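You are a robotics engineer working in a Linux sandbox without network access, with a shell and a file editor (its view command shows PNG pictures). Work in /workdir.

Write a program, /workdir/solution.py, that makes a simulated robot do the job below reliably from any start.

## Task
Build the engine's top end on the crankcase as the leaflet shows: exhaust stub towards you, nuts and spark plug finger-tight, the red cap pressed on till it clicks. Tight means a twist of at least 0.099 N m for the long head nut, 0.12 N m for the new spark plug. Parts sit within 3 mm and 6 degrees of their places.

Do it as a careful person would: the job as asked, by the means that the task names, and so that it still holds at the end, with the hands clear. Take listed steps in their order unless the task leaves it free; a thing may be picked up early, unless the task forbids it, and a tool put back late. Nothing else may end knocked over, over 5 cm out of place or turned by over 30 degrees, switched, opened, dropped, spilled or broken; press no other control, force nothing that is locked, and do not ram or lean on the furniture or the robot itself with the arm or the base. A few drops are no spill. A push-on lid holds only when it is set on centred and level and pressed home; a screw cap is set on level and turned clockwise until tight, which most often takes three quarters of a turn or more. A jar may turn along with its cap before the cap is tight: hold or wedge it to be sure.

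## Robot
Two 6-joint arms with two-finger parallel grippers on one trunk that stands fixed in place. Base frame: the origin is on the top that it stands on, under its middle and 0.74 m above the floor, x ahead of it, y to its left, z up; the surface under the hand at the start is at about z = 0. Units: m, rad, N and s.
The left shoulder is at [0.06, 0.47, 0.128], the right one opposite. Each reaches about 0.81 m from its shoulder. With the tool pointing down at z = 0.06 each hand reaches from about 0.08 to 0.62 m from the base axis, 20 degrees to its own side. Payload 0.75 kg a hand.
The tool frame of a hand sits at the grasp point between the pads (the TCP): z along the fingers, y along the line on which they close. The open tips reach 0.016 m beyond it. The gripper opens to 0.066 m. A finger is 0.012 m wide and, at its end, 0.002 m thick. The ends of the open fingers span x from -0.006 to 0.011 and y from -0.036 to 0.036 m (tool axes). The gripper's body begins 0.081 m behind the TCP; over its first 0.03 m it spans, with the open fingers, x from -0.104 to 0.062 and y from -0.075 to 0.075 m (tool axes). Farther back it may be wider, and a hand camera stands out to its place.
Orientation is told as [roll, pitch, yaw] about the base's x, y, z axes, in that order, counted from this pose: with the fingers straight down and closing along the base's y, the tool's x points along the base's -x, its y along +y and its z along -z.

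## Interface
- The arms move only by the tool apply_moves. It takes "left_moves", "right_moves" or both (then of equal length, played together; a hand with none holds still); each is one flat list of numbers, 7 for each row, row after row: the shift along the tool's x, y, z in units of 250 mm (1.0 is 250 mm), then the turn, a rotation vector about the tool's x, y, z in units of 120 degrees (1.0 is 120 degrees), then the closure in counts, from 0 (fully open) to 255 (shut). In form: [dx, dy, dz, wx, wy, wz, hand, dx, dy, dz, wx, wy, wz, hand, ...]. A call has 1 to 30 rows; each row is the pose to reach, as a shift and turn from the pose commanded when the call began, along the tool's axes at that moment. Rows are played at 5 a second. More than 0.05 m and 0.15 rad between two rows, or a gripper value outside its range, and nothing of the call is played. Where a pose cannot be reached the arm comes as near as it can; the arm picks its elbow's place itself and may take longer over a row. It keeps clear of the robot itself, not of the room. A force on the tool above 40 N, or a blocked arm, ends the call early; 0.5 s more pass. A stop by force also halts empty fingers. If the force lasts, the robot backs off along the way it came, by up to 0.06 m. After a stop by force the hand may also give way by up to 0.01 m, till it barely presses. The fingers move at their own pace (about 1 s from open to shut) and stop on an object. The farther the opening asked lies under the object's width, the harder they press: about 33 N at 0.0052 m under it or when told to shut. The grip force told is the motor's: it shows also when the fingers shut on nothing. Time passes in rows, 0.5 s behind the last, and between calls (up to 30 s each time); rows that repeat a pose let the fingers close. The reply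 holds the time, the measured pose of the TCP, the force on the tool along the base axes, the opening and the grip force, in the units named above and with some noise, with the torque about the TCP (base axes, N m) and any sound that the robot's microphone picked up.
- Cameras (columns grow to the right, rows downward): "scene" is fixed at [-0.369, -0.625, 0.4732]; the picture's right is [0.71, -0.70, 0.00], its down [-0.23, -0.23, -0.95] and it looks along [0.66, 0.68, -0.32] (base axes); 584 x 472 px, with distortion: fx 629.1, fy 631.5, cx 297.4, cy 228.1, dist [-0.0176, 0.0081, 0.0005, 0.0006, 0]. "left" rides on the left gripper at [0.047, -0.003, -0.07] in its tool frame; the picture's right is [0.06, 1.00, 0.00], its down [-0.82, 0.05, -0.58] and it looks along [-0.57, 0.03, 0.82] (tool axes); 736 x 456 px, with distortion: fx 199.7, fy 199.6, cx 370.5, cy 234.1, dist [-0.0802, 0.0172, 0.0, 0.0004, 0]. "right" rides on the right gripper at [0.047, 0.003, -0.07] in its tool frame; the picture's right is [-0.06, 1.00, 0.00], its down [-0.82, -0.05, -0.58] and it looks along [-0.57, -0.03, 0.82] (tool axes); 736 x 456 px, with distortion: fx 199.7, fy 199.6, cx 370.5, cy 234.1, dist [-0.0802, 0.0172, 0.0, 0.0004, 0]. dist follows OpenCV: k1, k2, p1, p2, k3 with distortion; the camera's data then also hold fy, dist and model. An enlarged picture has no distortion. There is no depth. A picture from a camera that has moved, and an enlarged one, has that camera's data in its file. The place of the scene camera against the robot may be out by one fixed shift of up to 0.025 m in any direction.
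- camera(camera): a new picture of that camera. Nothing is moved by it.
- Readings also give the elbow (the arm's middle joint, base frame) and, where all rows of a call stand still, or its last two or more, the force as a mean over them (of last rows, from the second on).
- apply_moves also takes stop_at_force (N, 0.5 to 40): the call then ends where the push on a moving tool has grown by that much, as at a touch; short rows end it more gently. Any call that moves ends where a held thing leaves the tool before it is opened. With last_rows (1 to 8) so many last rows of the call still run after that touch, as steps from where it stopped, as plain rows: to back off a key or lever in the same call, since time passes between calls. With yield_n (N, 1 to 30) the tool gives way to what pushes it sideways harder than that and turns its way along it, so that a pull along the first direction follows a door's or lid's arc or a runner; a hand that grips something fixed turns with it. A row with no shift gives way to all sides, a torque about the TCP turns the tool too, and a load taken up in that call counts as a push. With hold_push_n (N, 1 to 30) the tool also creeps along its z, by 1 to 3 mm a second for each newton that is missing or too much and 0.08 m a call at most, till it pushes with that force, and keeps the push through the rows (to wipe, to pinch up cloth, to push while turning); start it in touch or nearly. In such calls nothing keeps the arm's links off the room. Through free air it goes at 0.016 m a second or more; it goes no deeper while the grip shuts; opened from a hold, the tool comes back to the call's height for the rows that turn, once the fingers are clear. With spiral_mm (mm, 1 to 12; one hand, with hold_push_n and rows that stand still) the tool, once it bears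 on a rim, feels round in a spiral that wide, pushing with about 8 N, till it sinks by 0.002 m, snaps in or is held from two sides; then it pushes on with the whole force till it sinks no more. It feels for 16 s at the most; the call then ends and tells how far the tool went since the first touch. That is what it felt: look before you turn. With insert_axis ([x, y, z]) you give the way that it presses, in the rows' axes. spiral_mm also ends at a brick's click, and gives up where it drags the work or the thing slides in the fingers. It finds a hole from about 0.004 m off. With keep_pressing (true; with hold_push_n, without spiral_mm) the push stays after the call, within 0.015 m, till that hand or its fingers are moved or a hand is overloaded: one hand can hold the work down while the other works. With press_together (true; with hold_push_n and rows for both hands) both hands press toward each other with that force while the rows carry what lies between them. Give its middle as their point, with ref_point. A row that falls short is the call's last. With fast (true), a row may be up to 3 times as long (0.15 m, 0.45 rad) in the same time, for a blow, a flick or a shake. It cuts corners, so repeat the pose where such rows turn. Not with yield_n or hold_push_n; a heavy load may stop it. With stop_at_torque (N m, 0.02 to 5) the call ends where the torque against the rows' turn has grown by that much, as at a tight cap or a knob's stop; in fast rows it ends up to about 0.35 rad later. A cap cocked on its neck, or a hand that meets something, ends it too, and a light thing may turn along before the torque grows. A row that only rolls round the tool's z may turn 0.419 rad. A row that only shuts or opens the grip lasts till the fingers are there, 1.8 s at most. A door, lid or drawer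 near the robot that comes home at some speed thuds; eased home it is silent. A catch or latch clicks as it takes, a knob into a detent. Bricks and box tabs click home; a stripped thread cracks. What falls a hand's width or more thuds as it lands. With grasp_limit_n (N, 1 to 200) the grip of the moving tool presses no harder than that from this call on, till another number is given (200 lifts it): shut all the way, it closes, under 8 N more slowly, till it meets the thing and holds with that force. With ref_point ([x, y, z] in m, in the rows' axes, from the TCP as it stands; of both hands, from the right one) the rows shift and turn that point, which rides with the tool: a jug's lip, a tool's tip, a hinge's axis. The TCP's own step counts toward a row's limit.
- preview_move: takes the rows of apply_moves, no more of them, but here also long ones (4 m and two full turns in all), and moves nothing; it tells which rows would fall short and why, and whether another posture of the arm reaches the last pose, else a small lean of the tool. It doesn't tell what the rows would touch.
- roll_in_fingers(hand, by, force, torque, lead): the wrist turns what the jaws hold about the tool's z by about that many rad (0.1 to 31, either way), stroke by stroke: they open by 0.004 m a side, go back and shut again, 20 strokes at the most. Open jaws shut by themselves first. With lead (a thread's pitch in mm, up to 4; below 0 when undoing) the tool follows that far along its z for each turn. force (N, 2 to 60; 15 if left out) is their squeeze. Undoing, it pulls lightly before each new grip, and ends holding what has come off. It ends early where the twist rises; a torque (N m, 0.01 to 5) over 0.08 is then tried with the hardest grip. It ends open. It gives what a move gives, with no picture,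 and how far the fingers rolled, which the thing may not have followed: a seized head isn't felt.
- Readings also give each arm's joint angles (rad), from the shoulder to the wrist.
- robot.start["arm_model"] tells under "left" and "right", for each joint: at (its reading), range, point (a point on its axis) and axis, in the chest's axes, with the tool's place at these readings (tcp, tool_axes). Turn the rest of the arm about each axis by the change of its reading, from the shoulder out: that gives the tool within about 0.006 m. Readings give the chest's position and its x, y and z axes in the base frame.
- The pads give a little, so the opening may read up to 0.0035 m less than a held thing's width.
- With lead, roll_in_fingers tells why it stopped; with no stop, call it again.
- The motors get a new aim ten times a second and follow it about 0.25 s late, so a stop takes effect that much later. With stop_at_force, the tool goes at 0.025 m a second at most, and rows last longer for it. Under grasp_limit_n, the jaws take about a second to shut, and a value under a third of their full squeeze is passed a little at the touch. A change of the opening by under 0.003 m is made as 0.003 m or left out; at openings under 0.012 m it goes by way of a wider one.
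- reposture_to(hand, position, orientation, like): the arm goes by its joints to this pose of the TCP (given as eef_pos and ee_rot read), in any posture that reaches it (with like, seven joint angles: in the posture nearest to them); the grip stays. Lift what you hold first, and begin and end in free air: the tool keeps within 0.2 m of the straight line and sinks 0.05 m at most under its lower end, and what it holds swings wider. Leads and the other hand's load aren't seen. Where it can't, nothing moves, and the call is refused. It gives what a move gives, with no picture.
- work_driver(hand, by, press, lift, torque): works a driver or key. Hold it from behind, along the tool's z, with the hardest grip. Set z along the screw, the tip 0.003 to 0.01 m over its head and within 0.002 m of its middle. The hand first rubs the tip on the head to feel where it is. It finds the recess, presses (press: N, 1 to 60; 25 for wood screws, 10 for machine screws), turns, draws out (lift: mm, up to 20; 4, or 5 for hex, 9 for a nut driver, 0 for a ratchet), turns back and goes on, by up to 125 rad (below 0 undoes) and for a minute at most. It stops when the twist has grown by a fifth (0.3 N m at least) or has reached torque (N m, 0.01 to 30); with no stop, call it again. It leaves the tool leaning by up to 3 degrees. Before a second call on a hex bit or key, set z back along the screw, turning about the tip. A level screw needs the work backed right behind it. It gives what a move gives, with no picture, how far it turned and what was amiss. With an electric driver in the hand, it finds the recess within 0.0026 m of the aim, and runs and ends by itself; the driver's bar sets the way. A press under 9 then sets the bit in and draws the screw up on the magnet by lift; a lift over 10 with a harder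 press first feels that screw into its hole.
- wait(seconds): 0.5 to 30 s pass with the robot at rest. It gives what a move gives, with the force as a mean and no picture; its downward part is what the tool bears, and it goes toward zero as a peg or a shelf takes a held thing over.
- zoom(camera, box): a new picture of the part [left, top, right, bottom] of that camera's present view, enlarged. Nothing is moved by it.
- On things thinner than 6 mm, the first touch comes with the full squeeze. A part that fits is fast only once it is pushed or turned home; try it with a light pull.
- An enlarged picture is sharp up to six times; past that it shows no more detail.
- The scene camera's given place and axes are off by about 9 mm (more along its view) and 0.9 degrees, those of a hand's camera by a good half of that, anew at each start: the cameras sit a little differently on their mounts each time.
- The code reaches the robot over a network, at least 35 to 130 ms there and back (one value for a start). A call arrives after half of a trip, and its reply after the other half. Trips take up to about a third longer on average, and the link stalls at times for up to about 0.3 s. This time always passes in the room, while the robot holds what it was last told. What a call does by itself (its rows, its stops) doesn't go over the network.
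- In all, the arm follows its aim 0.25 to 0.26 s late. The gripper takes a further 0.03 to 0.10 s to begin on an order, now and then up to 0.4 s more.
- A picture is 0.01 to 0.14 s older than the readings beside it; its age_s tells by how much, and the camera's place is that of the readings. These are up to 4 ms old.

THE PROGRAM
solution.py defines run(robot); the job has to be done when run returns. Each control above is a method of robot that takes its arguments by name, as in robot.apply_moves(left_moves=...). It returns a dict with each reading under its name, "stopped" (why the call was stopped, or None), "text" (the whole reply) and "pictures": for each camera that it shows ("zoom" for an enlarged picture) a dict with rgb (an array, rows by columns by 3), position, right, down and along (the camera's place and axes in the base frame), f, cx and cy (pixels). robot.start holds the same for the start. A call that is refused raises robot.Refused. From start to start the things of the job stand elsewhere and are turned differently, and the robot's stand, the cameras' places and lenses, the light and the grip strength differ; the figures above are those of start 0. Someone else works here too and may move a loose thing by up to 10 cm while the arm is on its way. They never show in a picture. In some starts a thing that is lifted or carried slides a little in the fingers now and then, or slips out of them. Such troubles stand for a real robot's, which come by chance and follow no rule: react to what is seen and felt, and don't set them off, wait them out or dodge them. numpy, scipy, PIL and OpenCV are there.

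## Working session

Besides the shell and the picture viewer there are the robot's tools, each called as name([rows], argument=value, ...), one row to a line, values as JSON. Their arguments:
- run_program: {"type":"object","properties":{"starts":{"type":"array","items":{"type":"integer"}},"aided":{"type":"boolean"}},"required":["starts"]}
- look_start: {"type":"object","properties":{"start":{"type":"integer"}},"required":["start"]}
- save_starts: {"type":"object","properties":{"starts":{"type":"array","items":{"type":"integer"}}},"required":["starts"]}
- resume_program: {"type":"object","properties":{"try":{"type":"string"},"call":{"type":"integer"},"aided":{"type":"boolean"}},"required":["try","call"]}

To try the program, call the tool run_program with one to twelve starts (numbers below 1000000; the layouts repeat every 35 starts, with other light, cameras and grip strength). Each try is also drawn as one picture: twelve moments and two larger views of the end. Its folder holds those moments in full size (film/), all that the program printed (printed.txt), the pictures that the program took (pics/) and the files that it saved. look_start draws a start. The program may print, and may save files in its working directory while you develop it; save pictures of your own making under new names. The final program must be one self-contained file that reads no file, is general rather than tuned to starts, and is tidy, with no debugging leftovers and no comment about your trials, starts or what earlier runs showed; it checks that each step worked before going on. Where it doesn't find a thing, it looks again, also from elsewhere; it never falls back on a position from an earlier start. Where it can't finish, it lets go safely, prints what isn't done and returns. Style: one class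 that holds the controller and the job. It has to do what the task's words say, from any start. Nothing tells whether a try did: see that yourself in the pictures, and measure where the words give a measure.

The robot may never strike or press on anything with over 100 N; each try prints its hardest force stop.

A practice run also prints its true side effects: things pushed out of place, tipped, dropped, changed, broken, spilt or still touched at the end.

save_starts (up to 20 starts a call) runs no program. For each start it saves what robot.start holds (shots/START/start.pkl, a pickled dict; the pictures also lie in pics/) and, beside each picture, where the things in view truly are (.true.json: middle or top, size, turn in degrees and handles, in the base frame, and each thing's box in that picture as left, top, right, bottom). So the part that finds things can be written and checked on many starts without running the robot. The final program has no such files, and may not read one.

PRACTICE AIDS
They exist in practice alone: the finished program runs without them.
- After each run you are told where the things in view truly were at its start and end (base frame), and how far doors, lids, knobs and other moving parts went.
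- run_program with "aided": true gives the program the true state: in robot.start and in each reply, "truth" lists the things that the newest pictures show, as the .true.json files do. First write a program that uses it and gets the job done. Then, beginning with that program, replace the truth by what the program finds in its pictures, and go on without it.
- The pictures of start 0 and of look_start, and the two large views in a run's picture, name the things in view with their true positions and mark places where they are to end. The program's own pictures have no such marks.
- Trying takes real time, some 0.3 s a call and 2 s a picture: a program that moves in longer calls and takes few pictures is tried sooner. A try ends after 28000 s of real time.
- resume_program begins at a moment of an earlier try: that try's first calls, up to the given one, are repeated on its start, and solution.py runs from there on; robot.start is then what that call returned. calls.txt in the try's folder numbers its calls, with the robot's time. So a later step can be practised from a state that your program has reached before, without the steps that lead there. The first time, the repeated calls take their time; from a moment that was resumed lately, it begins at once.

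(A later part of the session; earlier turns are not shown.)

```bash
cd /workdir && cat src/f_chart.py
```

```text
    # ---- finding the things ----

    @staticmethod
    def unblocked(picture, blockers):
        """A mask of the pixels that show neither the fingers nor anything high of the blockers."""
        mask = np.ones(picture.rgb.shape[:2], np.uint8)
        clouds = [carry(finger.pose, FINGER_BALLS[:, :3]) for finger in picture.fingers]
        for cloud in clouds + [carry(item.pose, solid) for item in blockers for solid in item.shape.solids]:
            ahead = cloud[unit(cloud - picture.pose[:3, 3]) @ picture.pose[:3, 2] > 0.2]
            if len(ahead) > 2 and cloud[:, 2].max() > 12.5 * MM:
                cv2.fillConvexPoly(mask, cv2.convexHull(project(picture, ahead).astype(np.int32)), 0)
        return cv2.erode(mask, np.ones((3, 3), np.uint8))

    def chart(self, pictures, cell, height, blockers=()):
        """The bench from above: the cells' places, the logarithm of their colour over the bench's, and their edges' run."""
        x, y = np.meshgrid(np.arange(*BENCH_AREA[:2], cell), np.arange(*BENCH_AREA[2:], cell), indexing="ij")
        grid = np.stack([x, y, np.full(x.shape, height)], -1).astype(np.float32)
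        total, weights = np.zeros(grid.shape, np.float32), np.full(x.shape, 1e-7, np.float32)
        for picture in pictures:
            clear = self.unblocked(picture, blockers)
            level = np.log(picture.rgb.astype(np.float32) + 6)
            bench = self.bench_mask(picture) & (clear > 0)
            if bench.sum() < 500:
                continue
            part = np.s_[:, slice(*np.searchsorted(y[0], picture.pose[1, 3] + np.array([-0.3, 0.3])))]
            rays = grid[part] - picture.pose[:3, 3].astype(np.float32)
            distance = np.linalg.norm(rays, axis=-1)
            pixels = project(picture, grid[part])
            weight = sample(clear, pixels) * (rays @ picture.pose[:3, 2] > 0.4 * distance)
            weight = cv2.erode(weight.astype(np.float32), np.ones((3, 3))) * (rays[..., 2] / distance) ** 16 * (0.3 / distance) ** 2
            total[part] += sample(level - np.median(level[bench][::7], 0), pixels) * weight[..., None]
            weights[part] += weight
        colours, seen = total / weights[..., None], cv2.erode(np.float32(weights > 1e-4), np.ones((3, 3)))
        smooth = cv2.GaussianBlur(colours, (0, 0), 0.7)
        doubled = ((np.gradient(smooth, axis=0) + 1j * np.gradient(smooth, axis=1)) ** 2).sum(-1) * seen
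        doubled /= np.abs(doubled) + 0.02
        return Record(grid=grid, cell=cell, colours=colours, seen=seen,
                      edges=cv2.GaussianBlur(np.float32(np.stack([doubled.real, doubled.imag], -1)), (0, 0), 0.7))

    @staticmethod
    def best_views(pictures, point, count):
        """The pictures that show a point most nearly from above."""
        def merit(picture):
            eye, pixel = picture.pose[:3, 3], project(picture, point)
            if (pixel < 25).any() or (pixel > picture.size - 25).any() or unit(point - eye) @ picture.pose[:3, 2] < 0.4:
                return 0.0
            covered = any(hidden_by(finger, eye, point[None], 5 * MM)[0] for finger in picture.fingers)
            return 0.0 if covered else unit(eye - point)[2] ** 3 * picture.fx / np.linalg.norm(eye - point)
        return [picture for picture in sorted(pictures, key=merit, reverse=True)[:count] if merit(picture) > 0]

    @staticmethod
    def matches(chart, field, stencil, yaws, count, apart):
        """The places and turns at which a stencil (a function of the turn) best matches a field of the chart."""
        best, best_yaw = np.full(field.shape[:2], -1.0, np.float32), np.zeros(field.shape[:2])
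        for yaw in yaws:
            template = stencil(yaw)
            half = len(template) // 2
            match = cv2.matchTemplate(cv2.copyMakeBorder(field, *[half] * 4, cv2.BORDER_CONSTANT), template, cv2.TM_CCORR)
            best_yaw[match > best] = yaw
            best = np.maximum(best, match)
        found = []
        for _ in range(count):
            i, j = np.unravel_index(best.argmax(), best.shape)
            found.append((best[i, j], chart.grid[i, j, :2].astype(float), best_yaw[i, j]))
            cv2.circle(best, (int(j), int(i)), int(apart / chart.cell), -1.0, -1)
        return found

    def outline_matches(self, kind, chart, count):
        """Where a large thing's edges best match those of the chart."""
        height, depth, alike = LARGE[kind]
        edges = SHAPES[kind].edges
        edges = edges[(np.abs(edges[:, 2] / MM - height) < depth + 0.1) & (edges[:, 6] == 0)]
        half = int(np.linalg.norm(edges[:, :2], axis=1).max() / chart.cell) + 2

        def stencil(yaw):
            rows, columns = np.rint(edges[:, :3] @ about_z(yaw).T / chart.cell).astype(int).T[:2] + half
            across = 2 * (np.arctan2(edges[:, 4], edges[:, 3]) + yaw) + np.pi
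            template = np.zeros((2 * half + 1, 2 * half + 1, 2), np.float32)
            np.add.at(template, (rows, columns), np.c_[np.cos(across), np.sin(across)] / len(edges))
            return template

        return self.matches(chart, chart.edges, stencil, np.arange(0, 2 * np.pi / alike, min(0.07, 2.0 / half)), count, 0.04)

    @staticmethod
    def draw(canvas, item, corner, cell, value, solids=slice(None)):
        """Paints a thing, as seen from above, on a chart's field."""
        for solid in item.shape.solids[solids]:
            spots = (carry(item.pose, solid)[:, 1::-1] - corner[1::-1]) / cell
            cv2.fillConvexPoly(canvas, cv2.convexHull(np.rint(spots * 16).astype(np.int32)), value, shift=4)
        return canvas

    def patch_matches(self, kind, lying, chart, field, count):
        """Where a small thing's outline is best filled by a field of the chart, with nothing round it."""
        half = int((SHAPES[kind].radius + 5 * MM) / chart.cell)

        def stencil(yaw):
            item = thing(kind, frame(axes=about_z(yaw) @ about_y(lying * np.pi / 2)) @ frame(-SHAPES[kind].middle))
            inside = self.draw(np.zeros((2 * half + 1,) * 2, np.float32), item, np.full(2, -half * chart.cell), chart.cell, 1.0)
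            around = cv2.dilate(inside, np.ones((7, 7))) - cv2.dilate(inside, np.ones((3, 3)))
            return inside / inside.sum() - around / around.sum()

        yaws = np.arange(0, np.pi * (1 + (kind == "plug")), np.pi / 18) if lying else [0.0]
        return self.matches(chart, field, stencil, yaws, count, 0.014)

    def ground(self, points):
        """The height of the bench, the crankcase's plate or the board under the points."""
        heights = np.zeros(len(points))
        for item in self.things:
            if item.kind in ("crankcase", "board"):
                extent = item.shape.solids[0].max(0)
                heights[(np.abs(carry(inverse(item.pose), points)[:, :2]) < extent[:2]).all(1)] = extent[2]
        return heights

    def resting(self, kind, place, yaw, lying=False, roll=0.0):
        """A small thing as it comes to rest with its middle over a place."""
        edges, options = SHAPES[kind].edges, []
        for pitch in np.radians(np.arange(-30, 31, 2) if lying else [0]):
            pose = frame([*place, 0], about_z(yaw) @ about_y(lying * np.pi / 2 + pitch) @ about_z(roll)) @ frame(-SHAPES[kind].middle)
            points = carry(pose, edges[:, :3])
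            lift = (self.ground(points) - points[:, 2] + lying * np.abs(edges[:, 6])).max()
            weight = carry(pose, SHAPES[kind].middle * (0.75 if kind == "plug" else 1))[2]
            options.append((lift + weight + 4 * MM * abs(pitch), shifted(pose, lift * UP)))
        return thing(kind, min(options, key=lambda option: option[0])[1])

    @staticmethod
    def play_of(item, shift):
        """How far a resting thing may be off, given how far its place may be."""
        if is_askew(item):
            return freedom([shift] * 3, [1.5 * shift] * 3) if item.kind in LARGE else freedom([shift, shift, 0.5], [3 * shift] * 3)
        if is_upright(item):
            return freedom([shift, shift, min(shift, 1)], [0, 0, 0 if item.kind in ("dowel", "washer", "cap") else 1.5 * shift])
        axis = item.pose[:3, 2]
        level = unit(np.cross(UP, axis))
        leaning = 1 + 2 * (abs(axis[2]) > 0.05)
        return freedom([shift, shift, min(shift, 1)], [2 * leaning * (item.kind in ("nut", "plug")), leaning, 2 * shift],
                       np.c_[axis, level, np.cross(axis, level)])

    def best_fit(self, rivals, pictures, shift=3):
        """Of several guesses at a thing, the one that the pictures bear out best."""
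        views = self.best_views(pictures, middle_of(rivals[0]), 3)
        for item in rivals:
            others = [other for other in self.things if np.linalg.norm(middle_of(other) - middle_of(item)) < other.shape.radius + 0.1]
            item.support = self.fit(item, views, self.play_of(item, shift), 2 * shift * MM, others) if views else 0.29
            item.pose = shifted(item.pose, max(-carry(item.pose, item.shape.points)[:, 2].min(), 0) * UP)
        return max(rivals, key=lambda item: item.support)

    def find_fixtures(self, pictures):
        """Finds the crankcase and the leaflet, which stay where they are."""
        self.things = self.things[:3]
        for kind in ("leaflet", "crankcase"):
            _, place, yaw = self.outline_matches(kind, self.chart(pictures, 2 * MM, LARGE[kind][0] * MM), 1)[0]
            self.things.append(thing(kind, frame([*place, 0], about_z(yaw + np.pi * (np.cos(yaw) < 0))), fixed=True))
        leaflet, self.engine = self.things[-2:]
        self.wall = carry(leaflet.pose, leaflet.shape.points)[:, 0].max() - 0.02
        support = self.fit(self.engine, self.best_views(pictures, middle_of(self.engine), 6), freedom([3, 3, 0], [0, 0, 3]), 6 * MM)
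        self.note("engine", support, self.engine.pose[:3, 3], self.engine.pose[1, 0])
        if support < 0.3:
            raise Trouble("the crankcase was not found")

    def is_taken(self, item):
        """Whether a thing would lie in another one, or a small one over another."""
        middle = middle_of(item)
        return any(distance_to(other, middle[None])[0] < {"board": -3, "crankcase": 0.5}.get(other.kind, 3) * MM
                   or other.kind in RODS and np.linalg.norm((middle_of(other) - middle)[:2]) < 8 * MM for other in self.things)

    def stub_likeness(self, barrel, pictures):
        """How much the place of the exhaust stub has the colour of the barrel's top."""
        stub = carry(barrel.pose, np.array([(x, y, 45) for x in (-52, -58, -64) for y in (-6, 0, 6)]) * MM)
        top = carry(barrel.pose, np.c_[circle(30), np.full(75, 70)] * MM)
        likeness = [0.0]
        for picture in self.best_views(pictures, stub[4], 4):
            shown = ~hidden_by(thing("barrel", barrel.pose @ frame(axes=about_z(np.pi))), picture.pose[:3, 3], stub)
            if shown.any():
                tints = [self.tint(sample(picture.rgb, project(picture, points)[None]))[0] for points in (stub[shown], top)]
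                likeness += [*np.exp(-np.sum((tints[0] - np.median(tints[1], 0)) ** 2, -1) / 0.15 ** 2)]
        return np.mean(likeness)

    def has_own_colour(self, item, pictures):
        """Whether a gasket, washer or dowel shows the colour of its kind; the other things need no such test."""
        if item.kind not in COLOUR_RINGS or not pictures:
            return bool(pictures)
        ring = carry(item.pose, COLOUR_RINGS[item.kind] * MM)
        tints = np.concatenate([self.tint(sample(picture.rgb, project(picture, ring)[None]))[0] - self.arms[picture.hand].bench_tint
                                for picture in pictures])
        self.note("colour", item.kind, np.percentile(tints @ [1, -1], [50, 85]).round(2), np.median(np.linalg.norm(tints - STEEL_TINT, axis=1)).round(2))
        if item.kind == "dowel":
            return np.median(np.linalg.norm(tints - STEEL_TINT, axis=1)) < 0.36
        warmth = np.percentile(tints @ [1, -1], 85 if item.kind == "washer" else 50)
        return (warmth > 0.43) == (item.kind != "base gasket")

    def find_level(self, kind, pictures):
        """A large thing that stands level on the bench, the board or its holder, or None."""
        raised = 15 * MM * ("gasket" in kind)
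        chart = self.chart(pictures, 2 * MM, LARGE[kind][0] * MM + raised, self.things)
        for match, place, yaw in self.outline_matches(kind, chart, 3):
            yaws = yaw + np.arange(0, 2 * np.pi, {"board": np.pi, "barrel": np.pi / 2}.get(kind, 2 * np.pi))
            feet = {raised, self.ground(np.array([[*place, 0]]))[0] * (kind != "board")}
            rivals = [thing(kind, frame([*place, foot], about_z(turned))) for turned in yaws for foot in feet]
            if match < 0.3 or self.is_taken(rivals[0]):
                continue
            item = self.best_fit(rivals, pictures)
            if kind == "barrel":
                self.note("stub", [(round(rival.support, 2), round(self.stub_likeness(rival, pictures), 2)) for rival in rivals])
                item = max(rivals, key=lambda rival: rival.support + 0.3 * self.stub_likeness(rival, pictures))
            self.note(kind, round(match, 2), round(item.support, 2), item.pose[:3, 3])
            if item.support > 0.25 and self.has_own_colour(item, self.best_views(pictures, middle_of(item), 3)):
                return item
        return None

    def unexplained_edges(self, picture):
        """The run of those edges in a picture that belong to no known thing, as complex numbers of twice their angle."""
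        smooth = cv2.GaussianBlur(np.log(picture.rgb.astype(np.float32) + 14), (0, 0), 1.2)
        doubled = ((np.gradient(smooth, axis=1) + 1j * np.gradient(smooth, axis=0)) ** 2).sum(-1)
        doubled /= np.abs(doubled) + 0.003
        mask = self.unblocked(picture, [item for item in self.things if item.shape.height > 0.19 or item.kind == "arm base"])
        for item in self.things:
            if len(item.shape.edges):
                for pixel in project(picture, self.visible_edges(item, picture, self.near(item, picture), 0)[0]):
                    cv2.circle(mask, pixel.astype(int), 3, 0, -1)
        parts = cv2.GaussianBlur(np.float32(np.stack([doubled.real, doubled.imag], -1) * mask[..., None]), (0, 0), 2.5)
        return np.pad(parts[1:-1, 1:-1], ((1, 1), (1, 1), (0, 0))) @ np.complex64([1, 1j])

    @staticmethod
    def edge_merits(edges, places, turns, pictures, fields):
        """How well edge points, put in each of many poses, run along the edges of the pictures."""
        total, count = np.zeros(len(places)), np.zeros(len(places))
        ends = np.float32(np.r_[edges[:, :3], edges[:, :3] + MM * edges[:, 3:6]].T)
        for picture, field in zip(pictures, fields):
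            lens = np.float32([[picture.fx, 0, picture.cx], [0, picture.fy, picture.cy], [0, 0, 1]] @ picture.pose[:3, :3].T)
            seen = ((lens @ turns).reshape(-1, 3) @ ends).reshape(len(places), 3, -1)
            seen += ((places - np.float32(picture.pose[:3, 3])) @ lens.T)[..., None]
< truncated lines 232-267 >
...turns[order]

        places, turns = map(np.concatenate, zip(*[fittest(*self.tumbles(kind, place, 50000), 150) for _ in range(12)]))
        for spread, kept in ((5, 400), (3, 150), (2, 40), (1, 12)):
            copies = 90000 // len(places) if spread > 2 else 200
            jolts = self.dice.normal(0, spread, (copies * len(places), 6)) * [0.7 * MM, 0.7 * MM, 1.3 * MM, 0.03, 0.03, 0.025]
            jolts[::copies] = 0
            places, turns = fittest(np.float32(np.repeat(places, copies, 0) + jolts[:, :3]),
                                    np.float32(Rotation.from_rotvec(jolts[:, 3:]).as_matrix() @ np.repeat(turns, copies, 0)), kept)
        rivals = [thing(kind, frame(at, Rotation.from_matrix(axes).as_matrix())) for at, axes in zip(places, turns)]
        for item in rivals:
            item.support = self.fit(item, pictures, freedom([2] * 3, [3] * 3), 4 * MM, self.things)
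        self.note("fallen", [(round(item.support, 2), *middle_of(item).round(3), item.pose[2, 2].round(2)) for item in rivals[:6]])
        for item in sorted(rivals, key=lambda item: -item.support):
            edges = carry(item.pose, item.shape.edges[:, :3])
            depths = np.min([edges[:, 2]] + [distance_to(other, edges) for other in self.things], 0)
            views = self.best_views(pictures, middle_of(item), 3)
            if item.support > 0.25 and np.mean(depths < -4 * MM) < 0.06 and self.has_own_colour(item, views):
                return item
        return None

    def find_large(self, kind, pictures):
        item = self.find_level(kind, pictures)
        if self.fallen is not None and self.fallen.kind == kind:
            askew = self.find_fallen(kind, middle_of(self.fallen), pictures)
            if askew is not None and (item is None or askew.support > item.support + 0.06):
                item = askew
        if item is not None:
            self.things.append(item)
            if "gasket" in kind and item.pose[2, 3] > 12 * MM and not is_askew(item):
                holders = [thing("holder", item.pose @ frame(-15 * MM * UP, about_z(yaw))) for yaw in (0, np.pi / 2)]
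                self.things.append(self.best_fit(holders, pictures, 1))

    def oddness(self, chart):
        """How much each cell's colour differs from that of the bench, board or plate round it."""
        levels = self.ground(chart.grid.reshape(-1, 3)).reshape(chart.seen.shape)
        odd = np.zeros(chart.colours.shape, np.float32)
        for level in np.unique(levels):
            inner = (cv2.erode(np.uint8(levels == level), np.ones((3, 3) if level else (7, 7), np.uint8)) * chart.seen) > 0
            if inner.any():
                usual = np.median(chart.colours[inner], 0)
                plain = np.float32(inner & ((chart.colours - usual).std(-1) < 0.08))[..., None]
                local = cv2.blur((chart.colours - usual) * plain, (25, 25)) / (cv2.blur(plain, (25, 25))[..., None] + 0.02)
                odd[inner] = (chart.colours - usual - local)[inner]
        return odd

    def covered(self, chart):
        """The chart's cells that are unseen or show a thing already found."""
        known = 1 - chart.seen
        for item in self.things:
            self.draw(known, item, chart.grid[0, 0], chart.cell, 1.0, slice(item.kind in ("crankcase", "board"), None))
        return cv2.dilate(known, np.ones((3, 3))) > 0

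    def find_foreign(self, chart, odd):
        """Takes whatever else is large for an obstacle, and for a tall one where it stands as far back as the leaflet."""
        marked = np.uint8(((odd.std(-1) > 0.07) | (odd.mean(-1) > 0.5)) & (odd.mean(-1) > -0.4) & ~self.covered(chart))
        marked = cv2.morphologyEx(cv2.morphologyEx(marked, cv2.MORPH_CLOSE, np.ones((3, 3))), cv2.MORPH_OPEN, np.ones((9, 9)))
        count, labels = cv2.connectedComponents(marked)
        for label in range(1, count):
            cells = np.ascontiguousarray(chart.grid[labels == label][:, :2] / MM, np.float32)
            outline = cv2.convexHull(cells)[:, 0]
            if 1400 < len(cells) > 0.5 * cv2.contourArea(outline):
                self.things.append(thing("foreign", frame(), shape([prism(outline, 0, 200 if cells[:, 0].min() > 450 else 30)])))

    @staticmethod
    def without_streaks(field):
        """A field less all in it that is longer than a dowel."""
        streaks = []
        for angle in BEARINGS[:12]:
            reach = np.rint(12 * np.array([np.cos(angle), np.sin(angle)])).astype(int)
            streaks.append(cv2.morphologyEx(field, cv2.MORPH_OPEN, cv2.line(np.zeros((25, 25), np.uint8), 12 - reach, 12 + reach, 1)))
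        return field - np.max(streaks, 0)

    def stances(self, kind, place, yaw, lying):
        """The ways in which a small thing may rest at a place, along a line or upright."""
        if not lying:
            return [self.resting(kind, place, yaw + turned) for turned in (0, np.pi / 6)[:1 + (kind in ("nut", "plug"))]]
        return [self.resting(kind, place, yaw + turned, True, np.pi / 2) for turned in (0, np.pi)[:1 + (kind in ("plug", "cap"))]]

    def likeness(self, kind, chart, odd):
        """How much each cell of the chart looks like a small thing of a kind."""
        tint, ground = (colours[..., ::2] - colours[..., 1:2] for colours in (chart.colours, chart.colours - odd))
        steel = 1.5 - 1.8 * np.linalg.norm(tint - STEEL_TINT, axis=-1) / np.maximum(np.linalg.norm(ground - STEEL_TINT, axis=-1), 0.25)
        if kind == "dowel":
            field = self.without_streaks(np.float32(np.maximum(-odd.mean(-1) / 0.55, np.clip(steel, 0, 1))))
        else:
            field = {"cap": 2 * tint[..., 0] - 1.6, "washer": odd.std(-1) / 0.12}.get(kind, steel)
        return np.float32(np.where(self.covered(chart), 0.1 if kind == "dowel" else 0.3, np.clip(field, 0, 1)))

    def find_small(self, kind, pictures, chart, odd, earlier):
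        """Adds the places where a small thing of a kind may be to the spares."""
        field = self.likeness(kind, chart, odd)
        guesses = [(0.5, [thing(kind, board.pose @ frame(np.array([*peg, 19]) * MM))])
                   for board in self.things if board.kind == "board" and kind == "washer" for peg in PEGS]
        guesses += [(0.4, [thing(kind, item.pose)]) for item in earlier if item.kind == kind]
        for lying in (False, True)[:1 + (kind != "washer")]:
            guesses += [(match, self.stances(kind, place, yaw, lying))
                        for match, place, yaw in self.patch_matches(kind, lying, chart, field, self.missing(kind) + 4) if match > 0.2]
        for match, rivals in guesses:
            item = self.best_fit(rivals, pictures)
            views = self.best_views(pictures, middle_of(item), 2)
            item.merit = item.support + 0.5 * match - 0.15 * (is_upright(item) and kind in ("plug", "cap"))
            item.merit -= 0.3 * (abs(middle_of(item)[1]) > 0.41 or not -0.02 < middle_of(item)[0] < 0.6)
            item.merit -= 0.3 * (bool(views) and not self.has_own_colour(item, views))
            self.spares.append(item)

    def missing(self, kind):
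        return STOCK[kind] - sum(item.kind == kind for item in self.things)

    def accept_spares(self, least):
        """Takes the likeliest spares for known things, as far as such things are missing and their merit is enough."""
        spares, self.spares = sorted(self.spares, key=lambda item: -item.merit), []
        for item in spares:
            if not self.is_taken(item):
                (self.things if self.missing(item.kind) > 0 and item.merit > least else self.spares).append(item)

    def stations_over(self, place, hands=None):
        """The arms and joint readings that have a camera as nearly over a place as one can get, each with its effort."""
        place, options = np.array(place[:2], float), []
        for hand in hands or sorted(SIDE, key=lambda hand: -SIDE[hand] * place[1]):
            for back in np.arange(0, 0.16, 0.03):
                station = place + back * unit([0.25, 0.2 * SIDE[hand]] - place)
                for height in (0.31, 0.35):
                    for azimuth in np.arange(0, 2 * np.pi, np.pi / 8):
                        axes = about_z(azimuth) @ about_y(0.87) @ POINT_DOWN
                        q = self.reach(hand, frame([*station, height] - axes @ self.arms[hand].mount[:3, 3], axes))
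                        if q is not None and self.gaps(hand, q, FULL_OPENING).min() > 2.5 * TRAVEL_GAP:
                            options.append((np.abs(q - self.told_joints(hand)).sum() + 50 * height, hand, q))
                if options:
                    return options
        return options

    def hover_over(self, place, hands=None):
        """Brings a camera over a place; tells whose it is."""
        options = self.stations_over(place, hands)
        if not options:
            raise Trouble("no camera gets over a place on the bench")
        _, hand, q = min(options, key=lambda option: option[0])
        self.set_opening(hand, FULL_OPENING)
        self.travel(hand, q)
        return hand

    def look_down(self, hand):
        """An enlarged picture of the bench round the place under a camera."""
        view = self.view(hand)
        corner = np.clip(project(view, view.pose[:3, 3] - UP) - view.size * [0.25, 0.29], 0, view.size / 2)
        return self.picture(hand, [*corner, *(corner + view.size / 2)])

    def inspect_bench(self, shift=(0, 0)):
        return [self.look_down(self.hover_over(np.add(shift, (x, y)), [hand]))
                for hand, rows in (("left", (0.49, 0.33, 0.17)), ("right", (-0.33, -0.16, 0.01)))
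                for k, y in enumerate(rows) for x in (0.12, 0.29, 0.46)[::(-1) ** k]]

    def take_stock(self, pictures=None):
        """Finds all loose things anew, and last of its size one that has fallen."""
        pictures = pictures or self.inspect_bench(self.dice.uniform(-0.04, 0.04, 2))
        if self.fallen is not None:
            pictures += [self.look_down(self.hover_over(middle_of(self.fallen)[:2] + aside)) for aside in circle(0.075)[::5]]
        earlier = [item for item in self.things if not item.fixed]
        self.things, self.spares = [item for item in self.things if item.fixed], []
        for kind in sorted(STOCK, key=lambda kind: self.fallen is not None and self.fallen.kind == kind):
            if self.missing(kind) and kind in LARGE:
                self.find_large(kind, pictures)
        chart = self.chart(pictures, 1 * MM, 9 * MM, [item for item in self.things if item.kind != "board"])
        odd = self.oddness(chart)
        self.find_foreign(chart, odd)
        for kind in STOCK:
            if self.missing(kind) and kind not in LARGE:
                self.find_small(kind, pictures, chart, odd, earlier)
                self.accept_spares(0.68)
        self.accept_spares(0.3)
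        [self.note("  found", item.kind, any(item is other for other in self.things), round(item.merit, 2), round(item.support, 2), is_upright(item), middle_of(item)) for item in self.things + self.spares if not item.fixed and item.merit > 0.3]

    def forget(self, item):
        self.things = [other for other in self.things if other is not item]

    def leaning_washer(self, place, picture):
        """The washer that best fits a picture with one side of its rim on the ground at a place."""
        def leaning(middle, axes):
            pose = frame(middle, axes) @ frame(-SHAPES["washer"].middle)
            foot = min(carry(pose, SHAPES["washer"].points), key=lambda point: point[2])
            sight = middle - picture.pose[:3, 3]
            return thing("washer", shifted(pose, sight * (self.ground(foot[None])[0] - foot[2]) / sight[2]))

        rivals = [leaning(place, about_z(azimuth) @ about_y(tilt)) for tilt in (0.35, 0.75) for azimuth in BEARINGS[::3]]
        for shift in (4, 2):
            self.best_fit(rivals, [picture], shift)
            rivals = [leaning(middle_of(rival), rival.pose[:3, :3]) for rival in sorted(rivals, key=lambda rival: -rival.support)[:5]]
        best = self.best_fit(rivals, [picture], 1)
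        self.note("leaning", [round(rival.support, 2) for rival in rivals], best.pose[:3, 2].round(2))
        best.support *= best.support > 0.45 and best.pose[2, 2] > 0.4
        return best

    def examine(self, item):
        """A thing as a close look from above shows it, or None where it is not there."""
        place = middle_of(item)
        hand = self.hover_over(place)
        picture = self.close_up(hand, carry(item.pose, item.shape.points), 12 * MM)
        self.forget(item)
        rivals = [item]
        on_peg = item.kind == "washer" and item.pose[2, 3] > 15 * MM
        if item.kind in RODS and not on_peg:
            yaw = np.arctan2(item.pose[1, 2], item.pose[0, 2])
            rivals += self.stances(item.kind, place[:2], yaw, False)
            for turned in np.arange(0, np.pi, np.pi / 6) if item.kind == "dowel" else [0] * (not is_upright(item)):
                rivals += self.stances(item.kind, place[:2], yaw + turned, True)
            if item.kind in ("nut", "plug"):
                rivals += [thing(item.kind, pose) for pose in turned_about(item.pose, 18)[1:3]]
        poses = [rival.pose for rival in rivals]
        best = self.best_fit(rivals, [picture], 2)
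        if best.support < 0.55:
            again = [thing(item.kind, rival.pose) for rival in rivals] + [thing(item.kind, pose) for pose in poses]
            best = max(best, self.best_fit(again, [picture], 3.5), key=lambda rival: rival.support)
        if item.kind == "washer" and not on_peg and best.support < 0.55:
            best = max(best, self.leaning_washer(place, picture), key=lambda rival: rival.support)
        best.merit = item.merit
        self.note("examine", item.kind, [round(rival.support, 2) for rival in rivals + [best]], is_upright(best), middle_of(best))
        self.show(picture, [best])
        if best.support < 0.3 or not self.has_own_colour(best, [picture]):
            return None
        self.things.append(best)
        return best

    def trust(self, item):
        """How well a thing was seen, less the times that it could not be taken up there."""
        return item.merit - 0.25 * sum(np.linalg.norm(middle_of(item) - place) < 0.012 for place in self.doubts)

    def locate(self, kind):
        """A loose thing of a kind, seen just now from close by."""
        for attempt in range(4):
            if attempt:
                self.take_stock()
            loose = [item for item in self.things + self.spares
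                     if item.kind == kind and not item.fixed and (kind in LARGE or item.merit > 0.4 - 0.1 * attempt)]
            for item in sorted(loose, key=self.trust, reverse=True)[:5 if attempt else 1]:
                self.spares = [other for other in self.spares if other is not item]
                found = self.examine(item) if self.stations_over(middle_of(item)) else None
                if found is not None:
                    return found
        raise Trouble(f"no loose {kind} was found")
```

```bash
cd /workdir && cat src/d_calib.py src/e_sight.py src/g_move.py | head -c 29000
```

```text
    # ---- calibration on the bench top's pattern ----

    def survey_poses(self, hand):
        """Tool poses high over the bench that see all of it and turn every joint."""
        stations = [(0.30, 0.46, 0.25, 0, 10, 0), (0.41, 0.46, 0.26, 20, 10, -20), (0.42, 0.38, 0.27, 30, 5, -140),
                    (0.42, 0.26, 0.27, 25, -20, -130), (0.40, 0.10, 0.26, 10, -20, -30), (0.31, 0.20, 0.29, 0, 20, 40),
                    (0.30, 0.06, 0.26, 0, -15, 20), (0.20, 0.06, 0.26, -5, -15, -60), (0.17, 0.10, 0.25, -25, -5, -130),
                    (0.16, 0.24, 0.25, -10, 0, -170), (0.24, 0.20, 0.27, 0, -40, -120), (0.32, 0.28, 0.29, 45, -10, -10),
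                    (0.22, 0.30, 0.28, -15, 15, 50), (0.14, 0.22, 0.27, -30, 10, 0), (0.30, 0.36, 0.27, 25, 35, -60)]
        poses = []
        for x, y, z, ahead, outward, yaw in stations:
            lean = turn(np.radians([outward * SIDE[hand], -ahead, 0]))
            poses.append(frame([x, y * SIDE[hand], z], lean @ about_z(np.radians(yaw) * SIDE[hand]) @ POINT_DOWN))
        return poses

    def park_pose(self, hand):
        return frame([0.27, 0.47 * SIDE[hand], 0.28], POINT_DOWN)

    def swing_to(self, hand, pose):
        q = self.joints_for(hand, pose)
        self.play(hand, self.rows_along(hand, [q]) + [q])

    def survey(self):
        pictures = []
        for hand in SIDE:
            self.swing_to(hand, self.park_pose(hand))
        for hand in SIDE:
            for pose in self.survey_poses(hand):
                self.swing_to(hand, pose)
                pictures.append(self.picture(hand))
            self.swing_to(hand, self.park_pose(hand))
        return pictures

    @staticmethod
    def tint(rgb):
        """Colour without brightness: the logarithms of red and of blue over green."""
        level = np.log(rgb.astype(np.float32) + 6)
        return np.stack([level[..., 0] - level[..., 1], level[..., 2] - level[..., 1]], -1)

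    def bench_mask(self, picture):
        tint = self.tint(cv2.GaussianBlur(picture.rgb, (0, 0), 1.0))
        return np.linalg.norm(tint - self.arms[picture.hand].bench_tint, axis=-1) < 0.14

    def learn_bench_tint(self, hand, pictures):
        """The bench's green is the commonest colour in the upper part of a hand's pictures."""
        tints = np.concatenate([self.tint(cv2.GaussianBlur(p.rgb[:170, 150:-150], (0, 0), 1.5))[::3, ::3].reshape(-1, 2)
                                for p in pictures if p.hand == hand])
        counts, reds, blues = np.histogram2d(*tints.T, bins=100, range=[[-1, 1], [-1, 1]])
        red, blue = np.unravel_index(cv2.GaussianBlur(counts, (0, 0), 2).argmax(), counts.shape)
        self.arms[hand].bench_tint = np.float32([reds[red] + 0.01, blues[blue] + 0.01])

    def bench_pattern(self, picture, grid):
        """The bench's mottling as seen from above, where it shows, and how finely it is resolved there."""
        rays = grid - picture.pose[:3, 3].astype(np.float32)
        distance = np.linalg.norm(rays, axis=-1)
        steep = picture.pose[2, 3] / distance
        pixels = project(picture, grid)
        clear = cv2.erode(self.bench_mask(picture).astype(np.uint8), np.ones((5, 5), np.uint8))
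        mask = (sample(clear, pixels) * (rays @ picture.pose[:3, 2] > 0.4 * distance) * (steep > 0.42)).astype(np.float32)
        level = sample(np.log(picture.rgb.mean(-1, dtype=np.float32) + 5), pixels) * mask
        fine, coarse = (cv2.GaussianBlur(level, (0, 0), s) / (cv2.GaussianBlur(mask, (0, 0), s) + 1e-4) for s in (1.2, 6))
        return np.clip(fine - coarse, -0.12, 0.12) * mask, mask, steep / distance

    def match_patches(self, pictures, reach):
        """Finds the same patches of bench in several pictures: their places, and each sighting's ray."""
        cell, half = 1.5 * MM, 16
        x, y = np.meshgrid(np.arange(0.66, -0.06, -cell), np.arange(0.62, -0.62, -cell), indexing="ij")
        grid = np.stack([x, y, 0 * x], -1).astype(np.float32)
        edge = half + reach + 1
        spots = np.s_[edge:-edge:18, edge:-edge:18]
        patterns, covers, merits = [], [], []
        for picture in pictures:
            pattern, mask, detail = self.bench_pattern(picture, grid)
            patterns.append((pattern * 1000).astype(np.int8))
            covers.append(cv2.blur(mask, (2 * half + 1, 2 * half + 1))[spots])
            merits.append(detail[spots] * covers[-1] ** 4)
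        covers, merits = np.array(covers) > 0.75, np.array(merits)
        places, sightings = [], []
        for a, b in np.argwhere(covers.sum(0) >= 2):
            i, j = edge + 18 * a, edge + 18 * b
            best = np.argmax(merits[:, a, b] * covers[:, a, b])
            patch = patterns[best][i - half:i + half + 1, j - half:j + half + 1].astype(np.float32)
            found = [(best, np.zeros(2))]
            for k in np.flatnonzero(covers[:, a, b]):
                window = patterns[k][i - edge + 1:i + edge, j - edge + 1:j + edge].astype(np.float32)
                fit = cv2.matchTemplate(window, patch, cv2.TM_CCOEFF_NORMED)
                r, c = np.unravel_index(fit.argmax(), fit.shape)
                if k != best and fit[r, c] > 0.55 and 0 < r < 2 * reach and 0 < c < 2 * reach:
                    found.append((k, np.array([r + peak_offset(*fit[r - 1:r + 2, c]),
                                               c + peak_offset(*fit[r, c - 1:c + 2])]) - reach))
            if len(found) > 1:
                for k, offset in found:
                    ray = grid[i, j] - [*(offset * cell), 0] - pictures[k].pose[:3, 3]
                    sightings.append((k, len(places), *unit(ray) @ pictures[k].pose[:3, :3]))
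                places.append(grid[i, j, :2])
        if len(places) < 30:
            raise Trouble("the bench top shows too little pattern to calibrate the arms on")
        return np.array(places, float), np.array(sightings)

    def adjust_errors(self, pictures, places, sightings, noise):
        """Bundle adjustment of the arms' errors, a little play for each picture, and the patches' places."""
        view, place = sightings[:, 0].astype(int), sightings[:, 1].astype(int)
        count, hands, each = len(pictures), list(SIDE), len(ERROR_SPREAD)
        spread = np.r_[ERROR_SPREAD, ERROR_SPREAD, np.tile([0.25 * MM] * 3 + [0.001] * 3, count)]
        values = np.r_[self.arms["left"].errors, self.arms["right"].errors, np.zeros(6 * count)]
        for k in range(12):
            chain = np.zeros((6 * count, len(values)))
            chain[:, 2 * each:] = np.eye(6 * count)
            for n, picture in enumerate(pictures):
                first = each * hands.index(picture.hand)
                errors = values[first:first + each]
                pose = self.true_camera(picture.hand, picture.joints, errors)
                picture.pose = nudged(pose, values[2 * each + 6 * n:][:6])
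                if k % 4 == 0:
                    picture.slopes = np.array([step_between(pose, self.true_camera(picture.hand, picture.joints, errors + d))
                                               for d in 1e-5 * np.eye(each)]).T / 1e-5
                chain[6 * n:6 * n + 6, first:first + each] = picture.slopes
            poses = np.array([picture.pose for picture in pictures])[view]
            seen = np.einsum("nij,nj->ni", poses[:, :3, :3], sightings[:, 2:])
            across = unit(np.cross(seen, UP))
            tangents = np.stack([across, np.cross(seen, across) / np.abs(seen[:, 2:])], 1)
            rays = np.c_[places[place], np.zeros(len(place))] - poses[:, :3, 3]
            distance = np.linalg.norm(rays, axis=1)[:, None, None]
            miss = np.einsum("nki,ni->nk", tangents, unit(rays))
            by_place = (tangents - miss[..., None] * unit(rays)[:, None]) / distance
            size = np.linalg.norm(miss, axis=1)
            weight = 1 / noise / np.sqrt(1 + (size / max(noise, 0.03 * 0.6 ** k)) ** 2)
            slopes = np.concatenate([-by_place, np.cross(tangents, unit(rays)[:, None]), by_place[..., :2]], 2)
            columns = np.c_[6 * view[:, None] + np.arange(6), 6 * count + 2 * place[:, None] + np.arange(2)]
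            jacobian = sparse.csr_matrix(((slopes * weight[:, None, None]).ravel(),
                                          (np.repeat(np.arange(2 * len(view)), 8), np.repeat(columns, 2, 0).ravel())),
                                         shape=(2 * len(view), 6 * count + 2 * len(places)))
            jacobian = jacobian @ sparse.block_diag([chain, sparse.eye(2 * len(places))], "csr")
            prior = np.r_[1 / spread ** 2, np.ones(2 * len(places))]
            gradient = jacobian.T @ (miss * weight[:, None]).ravel() + prior * np.r_[values, np.zeros(2 * len(places))]
            step = -sparse.linalg.spsolve((jacobian.T @ jacobian + sparse.diags(prior)).tocsc(), gradient)
            values += step[:len(values)]
            places += step[len(values):].reshape(-1, 2)
        self.arms["left"].errors, self.arms["right"].errors = values[:each], values[each:2 * each]
        self.note("calib", len(places), len(view), np.median(size).round(5), (size < 0.004).mean().round(2),
                  "play", (values[2 * each:].reshape(-1, 6).std(0) * 1e3).round(2))
        return np.mean(size < 0.004)

    def calibrate(self, pictures):
        for hand in SIDE:
            self.learn_bench_tint(hand, pictures)
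        for reach, noise in ((26, 0.006), (12, 0.003), (4, 0.0016)):
            agreement = self.adjust_errors(pictures, *self.match_patches(pictures, reach), noise)
        return agreement > 0.6

    # ---- fitting a thing's edges to pictures ----

    @staticmethod
    def visible_edges(item, picture, others, reach):
        """The edge points that a picture shows of a thing, with their directions along and across."""
        eye, edges = picture.pose[:3, 3], item.shape.edges
        places, along, radius = carry(item.pose, edges[:, :3]), edges[:, 3:6] @ item.pose[:3, :3].T, edges[:, 6:]
        towards = eye - places
        towards -= along * (towards * along).sum(1, keepdims=True)
        share = np.minimum(np.abs(radius) / np.linalg.norm(towards, axis=1, keepdims=True), 1)
        places = places + np.abs(radius) * share * unit(towards) + radius * np.sqrt(1 - share ** 2) * np.cross(along, unit(towards))
        rays = unit(places - eye)
        pixels = project(picture, places)
        across = np.cross(rays, along)
        shown = ((pixels > 4).all(1) & (pixels < picture.size - 4).all(1) & (rays @ picture.pose[:3, 2] > 0.4)
                 & (np.linalg.norm(across, axis=1) > 0.15))
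        blockers = [(item, -0.3 * MM)] + [(finger, 0.5 * MM) for finger in picture.fingers]
        for blocker, growth in blockers + [(other, min(reach / 3, 1.0 * MM)) for other in others]:
            shown[shown] = ~hidden_by(blocker, eye, places[shown] - rays[shown] * max(0, 3 * growth), growth)
        return places[shown], along[shown], unit(across[shown])

    @staticmethod
    def edge_peaks(picture, places, along, across, offsets):
        """How clear an edge lies at each offset across each edge point, and its exact offset."""
        step = offsets[1] - offsets[0]
        pixel = np.median((places - picture.pose[:3, 3]) @ picture.pose[:3, 2]) / picture.fx
        span = max(step, 1.1 * pixel, 0.14 * MM)
        spots = places[:, None] + across[:, None] * offsets[:, None]
        pixels = [project(picture, spots + sign * span * across[:, None] + slide * span * along[:, None])
                  for sign in (1, -1) for slide in (-1.2, 1.2)]
        low = np.clip(np.min(pixels, (0, 1, 2)) - 8, 0, picture.size - 2).astype(int)
        high = np.clip(np.max(pixels, (0, 1, 2)) + 8, low + 2, picture.size).astype(int)
        patch = np.log(picture.rgb[low[1]:high[1], low[0]:high[0]].astype(np.float32) + 14)
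        patch = cv2.GaussianBlur(patch, (0, 0), 0.6 * span / pixel)
        a, b, c, d = (sample(patch, p - low, cv2.BORDER_REPLICATE) for p in pixels)
        change = (a + b - c - d) / 2
        contrast = np.sqrt(change.mean(-1) ** 2 + 5 * change.var(-1))
        before, after = np.roll(contrast, 1, 1), np.roll(contrast, -1, 1)
        peak = (contrast > before) & (contrast >= after)
        peak[:, [0, -1]] = False
        exact = offsets + step * np.clip(peak_offset(before, contrast, after), -0.5, 0.5)
        return peak * contrast ** 2 / (contrast ** 2 + 0.09 ** 2), exact, pixel

    def fit(self, item, pictures, play, reach, others=()):
        """Moves a thing, within its play, onto the edges in the pictures; tells what share of its own they bear out."""
        start, middle = item.pose, middle_of(item)
        amounts = np.zeros(play.shape[1])
        trials = np.random.default_rng(0).uniform(-1, 1, (1500, len(amounts)))
        trials *= np.linspace(0, 1, len(trials))[:, None] ** 0.25
        support = 0.0
        for reach in (reach, *np.geomspace(reach, 1.2 * MM, 2 + int(np.log2(reach / MM)))):
            offsets = np.linspace(-reach, reach, 33)
            found = []
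            for picture in pictures:
                places, along, across = self.visible_edges(item, picture, others, reach)
                if len(places) > 3:
                    strength, exact, pixel = self.edge_peaks(picture, places, along, across, offsets)
                    slopes = np.c_[across, np.cross(places - middle_of(item), across)] @ play
                    found.append((strength, exact, slopes, np.full((len(places), 1), max(reach / 8, 0.2 * MM, 0.5 * pixel))))
            if not found:
                return 0.0
            strength, exact, slopes, width = (np.concatenate(part) for part in zip(*found))
            change = np.zeros(len(amounts))
            if reach > 2 * MM:
                table = cv2.GaussianBlur(strength.astype(np.float32), (13, 1), 1.8)
                table = np.pad(table - table.mean(1, keepdims=True), ((0, 0), (1, 1)))[::1 + len(table) // 400]
                steps = trials * np.minimum(2.5, 0.5 * reach / (slopes.std(0) + np.abs(slopes.mean(0)) + 1e-9))
                columns = np.rint(slopes[::1 + len(slopes) // 400] @ steps.T * 16 / reach).astype(int) + 17
                merit = np.take_along_axis(table, np.clip(columns, 0, 34), 1).mean(0)
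                change = steps[np.argmax(merit - 0.0015 * ((amounts + steps) ** 2).sum(1))]
            for _ in range(5):
                miss = exact - (slopes @ change)[:, None]
                likely = strength * np.exp(-0.5 * (miss / width) ** 2)
                weight = likely / (likely.sum(1, keepdims=True) + 0.15) / (3 * width) ** 2
                normal = slopes.T @ (slopes * weight.sum(1, keepdims=True)) + np.eye(len(amounts))
                change = change + np.linalg.solve(normal, slopes.T @ (weight * miss).sum(1) - amounts - change)
            amounts += change
            item.pose = nudged(frame(middle), play @ amounts) @ frame(-middle) @ start
            support = likely.max(1).sum() / max(len(likely), 0.25 * len(item.shape.edges) * len(pictures))
        return support

    # ---- keeping clear of things ----

    def reach(self, hand, pose):
        """The joint readings for a pose, or None where the arm cannot take it."""
        q = self.joints_for(hand, pose)
        return q if (q > JOINT_LOW).all() and (q < JOINT_HIGH).all() else None

    def reach_leaning(self, hand, pose, most=0.7, elbow=0.0):
        """The joint readings for a pose, with the tool leaning towards the shoulder till the elbow is bent that far."""
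        axis = unit(np.cross(UP, shoulder_of(hand) - pose[:3, 3]))
        for angle in np.arange(0, most, 0.012):
            q = self.reach(hand, frame(pose[:3, 3], turn(axis * angle) @ pose[:3, :3]))
            if q is not None and q[2] >= elbow:
                return q
        return None

    def within_reach(self, hand, pose, point):
        """The pose, leaned a little about a point of its frame where the arm would else be all but straight."""
        pivot = carry(pose, point)
        axis = unit(np.cross(UP, shoulder_of(hand) - pivot))
        for angle in np.arange(0, 0.056, 0.005):
            leaned = frame(pivot, turn(axis * angle)) @ frame(-pivot) @ pose
            if self.joints_for(hand, leaned)[2] > JOINT_LOW[2] + 0.1:
                break
        return leaned

    def gaps(self, hand, q, opening, load=None, skip=(), floor=0.0):
        """How near the arm and its load (a thing in the tool's frame) come to a floor, the wall and each thing close by."""
        tool = self.true_tool(hand, q)
        _, elbow, wrist = linkage(hand, q + self.arms[hand].errors[:6])
        finger = FINGER_BALLS + [0, opening / 2, 0, 0]
        balls = np.r_[finger, finger * [1, -1, 1, 1], BODY_BALLS]
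        if load is not None:
            balls = np.r_[balls, np.pad(carry(load.pose, load.shape.points), ((0, 0), (0, 1)))]
        points = np.r_[carry(tool, balls[:, :3]), np.linspace(wrist, elbow, 7)]
        radii = np.r_[balls[:, 3], np.full(7, 0.045)]
        gaps = [(points[:, 2] - radii).min() - floor, self.wall - (points[:, 0] + radii).max()]
        for item in self.things:
            if not any(item is other for other in skip):
                near = np.linalg.norm(points - middle_of(item), axis=1) - radii < item.shape.radius + 0.03
                if near.any():
                    gaps.append((distance_to(item, points[near]) - radii[near]).min())
        return np.array(gaps)

    def opening(self, hand):
        return self.reading[hand + "_opening"]

    def shaft(self, hand, pose, opening, load=None, skip=(), strict=True):
        """Joint readings from a pose straight up into free air, or None; if strict, also where the hand would run into something."""
        path, least = [], 0.0
        for rise in np.arange(0, 0.25, 8 * MM):
            elbow = min(EASY_ELBOW, path[-1][2] - 0.01) if rise > 0.01 else 0.0
            path.append(self.reach_leaning(hand, shifted(pose, rise * UP), elbow=elbow))
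            if path[-1] is None:
                return None
            if strict:
                gap = self.gaps(hand, path[-1], opening, skip=skip).min()
                least = least if rise else min(gap - 0.3 * MM, 0)
                if gap < max(least, -BRUSH):
                    return None
            if self.gaps(hand, path[-1], opening, load, floor=TRAVEL_FLOOR).min() > TRAVEL_GAP + 2 * MM:
                return path
        return None

    def free_air_over(self, hand, pose):
        path = self.shaft(hand, pose, self.opening(hand), self.arms[hand].grip, strict=False)
        if path is None:
            raise Trouble(f"the {hand} arm has no way up from a place")
        return path

    def route(self, hand, start, goal):
        """Corners of a way between two joint readings that keeps clear of everything."""
        def gap(q):
            return self.gaps(hand, q, self.opening(hand), self.arms[hand].grip, floor=TRAVEL_FLOOR).min()

        room = min(TRAVEL_GAP, gap(start) - 2 * MM, gap(goal) - 2 * MM)

        def clear(a, b, ample):
            count = int(np.abs(b - a) @ [0.6, 0.6, 0.45, 0.25, 0.25, 0.12] / 0.012) + 2
            shares = np.linspace(0, 1, count)[np.argsort(np.arange(count) * 0.618 % 1)]
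            return all(gap(a + (b - a) * share) >= min(ample, room + 0.1 * ample * count * min(share, 1 - share)) for share in shares)

        def ways_up(q):
            higher = [self.reach_leaning(hand, shifted(self.true_tool(hand, q), rise * UP), elbow=EASY_ELBOW) for rise in (0.04, 0.1, 0.16)]
            higher = [above for above in higher if above is not None] + [np.array([q[0], -0.35, 1.75, 0, 1.6, q[5]])]
            return [higher[:count] for count in range(len(higher) + 1)] + [higher[-1:]]

        ups, downs = ways_up(start), ways_up(goal)
        ways = [[*ups[a], *downs[b][::-1]] for a, b in sorted(np.ndindex(len(ups), len(downs)), key=sum)]
        detours = np.clip((start + goal) / 2 + self.dice.normal(0, [0.3, 0.25, 0.3, 0.3, 0.3, 1.2], (150, 6)),
                          JOINT_LOW + 0.1, JOINT_HIGH - 0.1)
        ends = np.array([tool_at(hand, q)[:3, 3] for q in (start, goal)])
        detours = sorted(detours, key=lambda via: np.linalg.norm(ends - tool_at(hand, via)[:3, 3], axis=1).sum())[:110]
        detours = [[*ups[k % 2], via, *downs[k % 2][::-1]] for k, via in enumerate(detours)]
        for ample, choice in ((2, ways), (1, ways), (1, detours), (0.5, ways), (0.5, detours)):
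            for way in choice:
                if all(clear(*leg, ample * TRAVEL_GAP) for leg in zip([start, *way], [*way, goal])):
                    return [*way, goal]
        raise Trouble(f"no clear way for the {hand} arm")

    # ---- moving precisely with joints that stick ----

    def aim_for(self, hand, q, heading):
        """Where joints that move by their heading's sign have to be aimed for friction to leave them at q."""
        outreach = np.linalg.norm((linkage(hand, q)[2] - shoulder_of(hand))[:2])
        band = JOINT_BAND + JOINT_BAND_BY_OUTREACH * outreach + self.arms[hand].lag
        return q + band.mean(0) + heading * (band[1] - band[0]) / 2

    def learn_lag(self, hand, goal, heading):
        miss = goal - self.told_joints(hand)
        arm = self.arms[hand]
        arm.lag = np.clip(arm.lag + miss * np.abs(heading) * (0.4 + 0.2 * np.array([-heading, heading])), -0.016, 0.016)

    def follow(self, hand, path, pace=1.0, **options):
        """Takes the joints through a path of readings; tells why they were stopped, or None."""
        last, heading = self.told_joints(hand), np.zeros(6)
        aims = []
        for q in path:
            moves = np.abs(q - last) > 1.5 * MM
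            heading, last = np.where(moves, np.sign(q - last), heading), np.where(moves, q, last)
            aims.append(self.aim_for(hand, q, heading))
        return self.play(hand, self.rows_along(hand, aims, pace), **options)

    def move(self, hand, path):
        """Follows a path to its end. Friction in a stretched arm can read as a push: such an arm goes on, the shoulder first."""
        for _ in range(5):
            corners = np.array([self.told_joints(hand), *path])
            stopped = self.follow(hand, path)
            if not stopped:
                return
            self.relax(hand)
            self.check_hold(hand)
            if self.told_joints(hand)[2] > EASY_ELBOW + 0.1:
                break
            away = np.linalg.norm(corners - self.told_joints(hand), axis=1)
            path = path[np.argmin(away[:-1] + away[1:] - np.linalg.norm(np.diff(corners, axis=0), axis=1)):]
            self.step_joints(hand, np.clip(path[0] - self.told_joints(hand), -0.05, 0) * np.eye(6)[1], False)
        raise Trouble(f"the {hand} arm was stopped on its way")

    def travel(self, hand, goal):
        """Takes an arm through free air, with the other one out of its way."""
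        self.park(OTHER[hand])
        self.move(hand, self.route(hand, self.told_joints(hand), goal))

    def park(self, hand):
        if np.linalg.norm(self.tool(hand)[:3, 3] - self.park_pose(hand)[:3, 3]) > 0.05:
            self.move(hand, self.route(hand, self.told_joints(hand), self.reach(hand, self.park_pose(hand))))

    def rise(self, hand):
        within = np.clip(self.told_joints(hand), JOINT_LOW + 0.02, JOINT_HIGH - 0.02)
        self.move(hand, self.free_air_over(hand, self.true_tool(hand, within)))

    def descend(self, hand, pose):
        """Travels to the free air over a pose and comes straight down to it."""
        path = self.free_air_over(hand, pose)
        self.travel(hand, path[-1])
        if len(path) > 1:
            self.move(hand, path[-2::-1])

    def correction(self, hand, pose, point, tolerance):
        """What is amiss with the tool's pose, in tolerances, and the joints' change that mends it with the fewest big joints."""
        q, at = self.told_joints(hand), frame(point)
        now = self.tool(hand) @ at
        miss = step_between(now, pose @ at) / tolerance
        slopes = np.array([step_between(now, self.true_tool(hand, q + d) @ at) / tolerance for d in 1e-4 * np.eye(6)]).T / 1e-4
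        for joints in ([3, 4, 5], [0, 3, 4, 5], [0, 2, 3, 4, 5], [0, 1, 2, 3, 4, 5]):
            change = np.zeros(6)
            part = slopes[:, joints]
            change[joints] = np.linalg.solve(part.T @ part + 400 * np.eye(len(joints)), part.T @ miss)
            if np.linalg.norm(slopes @ change - miss) < 0.8:
                break
        return miss, np.clip(q + change, JOINT_LOW, JOINT_HIGH) - q

    def step_joints(self, hand, change, learn=True):
        heading = np.sign(change) * (np.abs(change) > 1.0 * MM)
        goal = self.told_joints(hand) + change
        self.anchor(hand, self.aim_for(hand, goal, heading))
        if learn:
            self.learn_lag(hand, goal, heading)

    def relax(self, hand):
        """Aims the joints where they stand, so that the tool presses no more."""
        self.step_joints(hand, np.zeros(6))

    def settle(self, hand, pose, point=(0, 0, 0), sideways=0.5 * MM, upwards=1.0 * MM, tilt=0.012, tries=8):
        """Brings the tool to a pose, minding most where a point of its frame lies; tells what is amiss, in tolerances."""
        tolerance = np.array([sideways, sideways, upwards, tilt, tilt, tilt])
        for attempt in range(tries + 1):
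            miss, change = self.correction(hand, pose, point, tolerance)
            if np.linalg.norm(miss) < 1.2 + 0.08 * attempt or attempt == tries:
                self.note("  settled", attempt, (miss * tolerance * 1e3).round(1))
                return np.linalg.norm(miss)
            if np.abs(change).max() > 0.08:
                self.glide(hand, pose)
            else:
                self.step_joints(hand, change)

    def line_to(self, hand, pose):
        """Joint readings that take the tool straight to a pose."""
        now = self.tool(hand)
        step = step_between(now, pose)
        count = int(np.linalg.norm(step[:3]) / (6 * MM)) + 1
        path = [self.reach_leaning(hand, nudged(now, step * (k + 1) / count)) for k in range(count)]
        if any(q is None for q in path):
            raise Trouble(f"a place is out of the {hand} arm's reach")
        return path

    def glide(self, hand, pose):
        self.move(hand, self.line_to(hand, pose))

    def press(self, hand, pose, point, force):
        """Moves the tool to a pose and bears down there with a point of its frame; tells how far above the pose that stays."""
        path = self.line_to(hand, pose)
        heights = [carry(self.true_tool(hand, path[-1] + d), point)[2] for d in 1e-4 * np.eye(7, 6)]
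        give = force * (heights[-1] - np.array(heights[:6])) / 1e-4 / JOINT_STIFFNESS
        self.follow(hand, path + [path[-1] + give * share for share in np.linspace(0, 1, 2 + int(force / 5))[1:]] + [path[-1] + give])
        miss = carry(self.tool(hand), point) - carry(pose, point)
        self.note("  pressed", force, (miss * 1e3).round(1), self.reading[hand + "_ft_force"], self.heard)
        return miss[2]

    def set_opening(self, hand, opening, **options):
        arm = self.arms[hand]
        closure = float(np.clip(255 * (1 - opening / FULL_OPENING), 0, 255))
        if closure != arm.closure:
            arm.closure = closure
            self.order(self.robot.apply_moves, **{hand + "_moves": [0.0] * 6 + [closure]}, **options)
```

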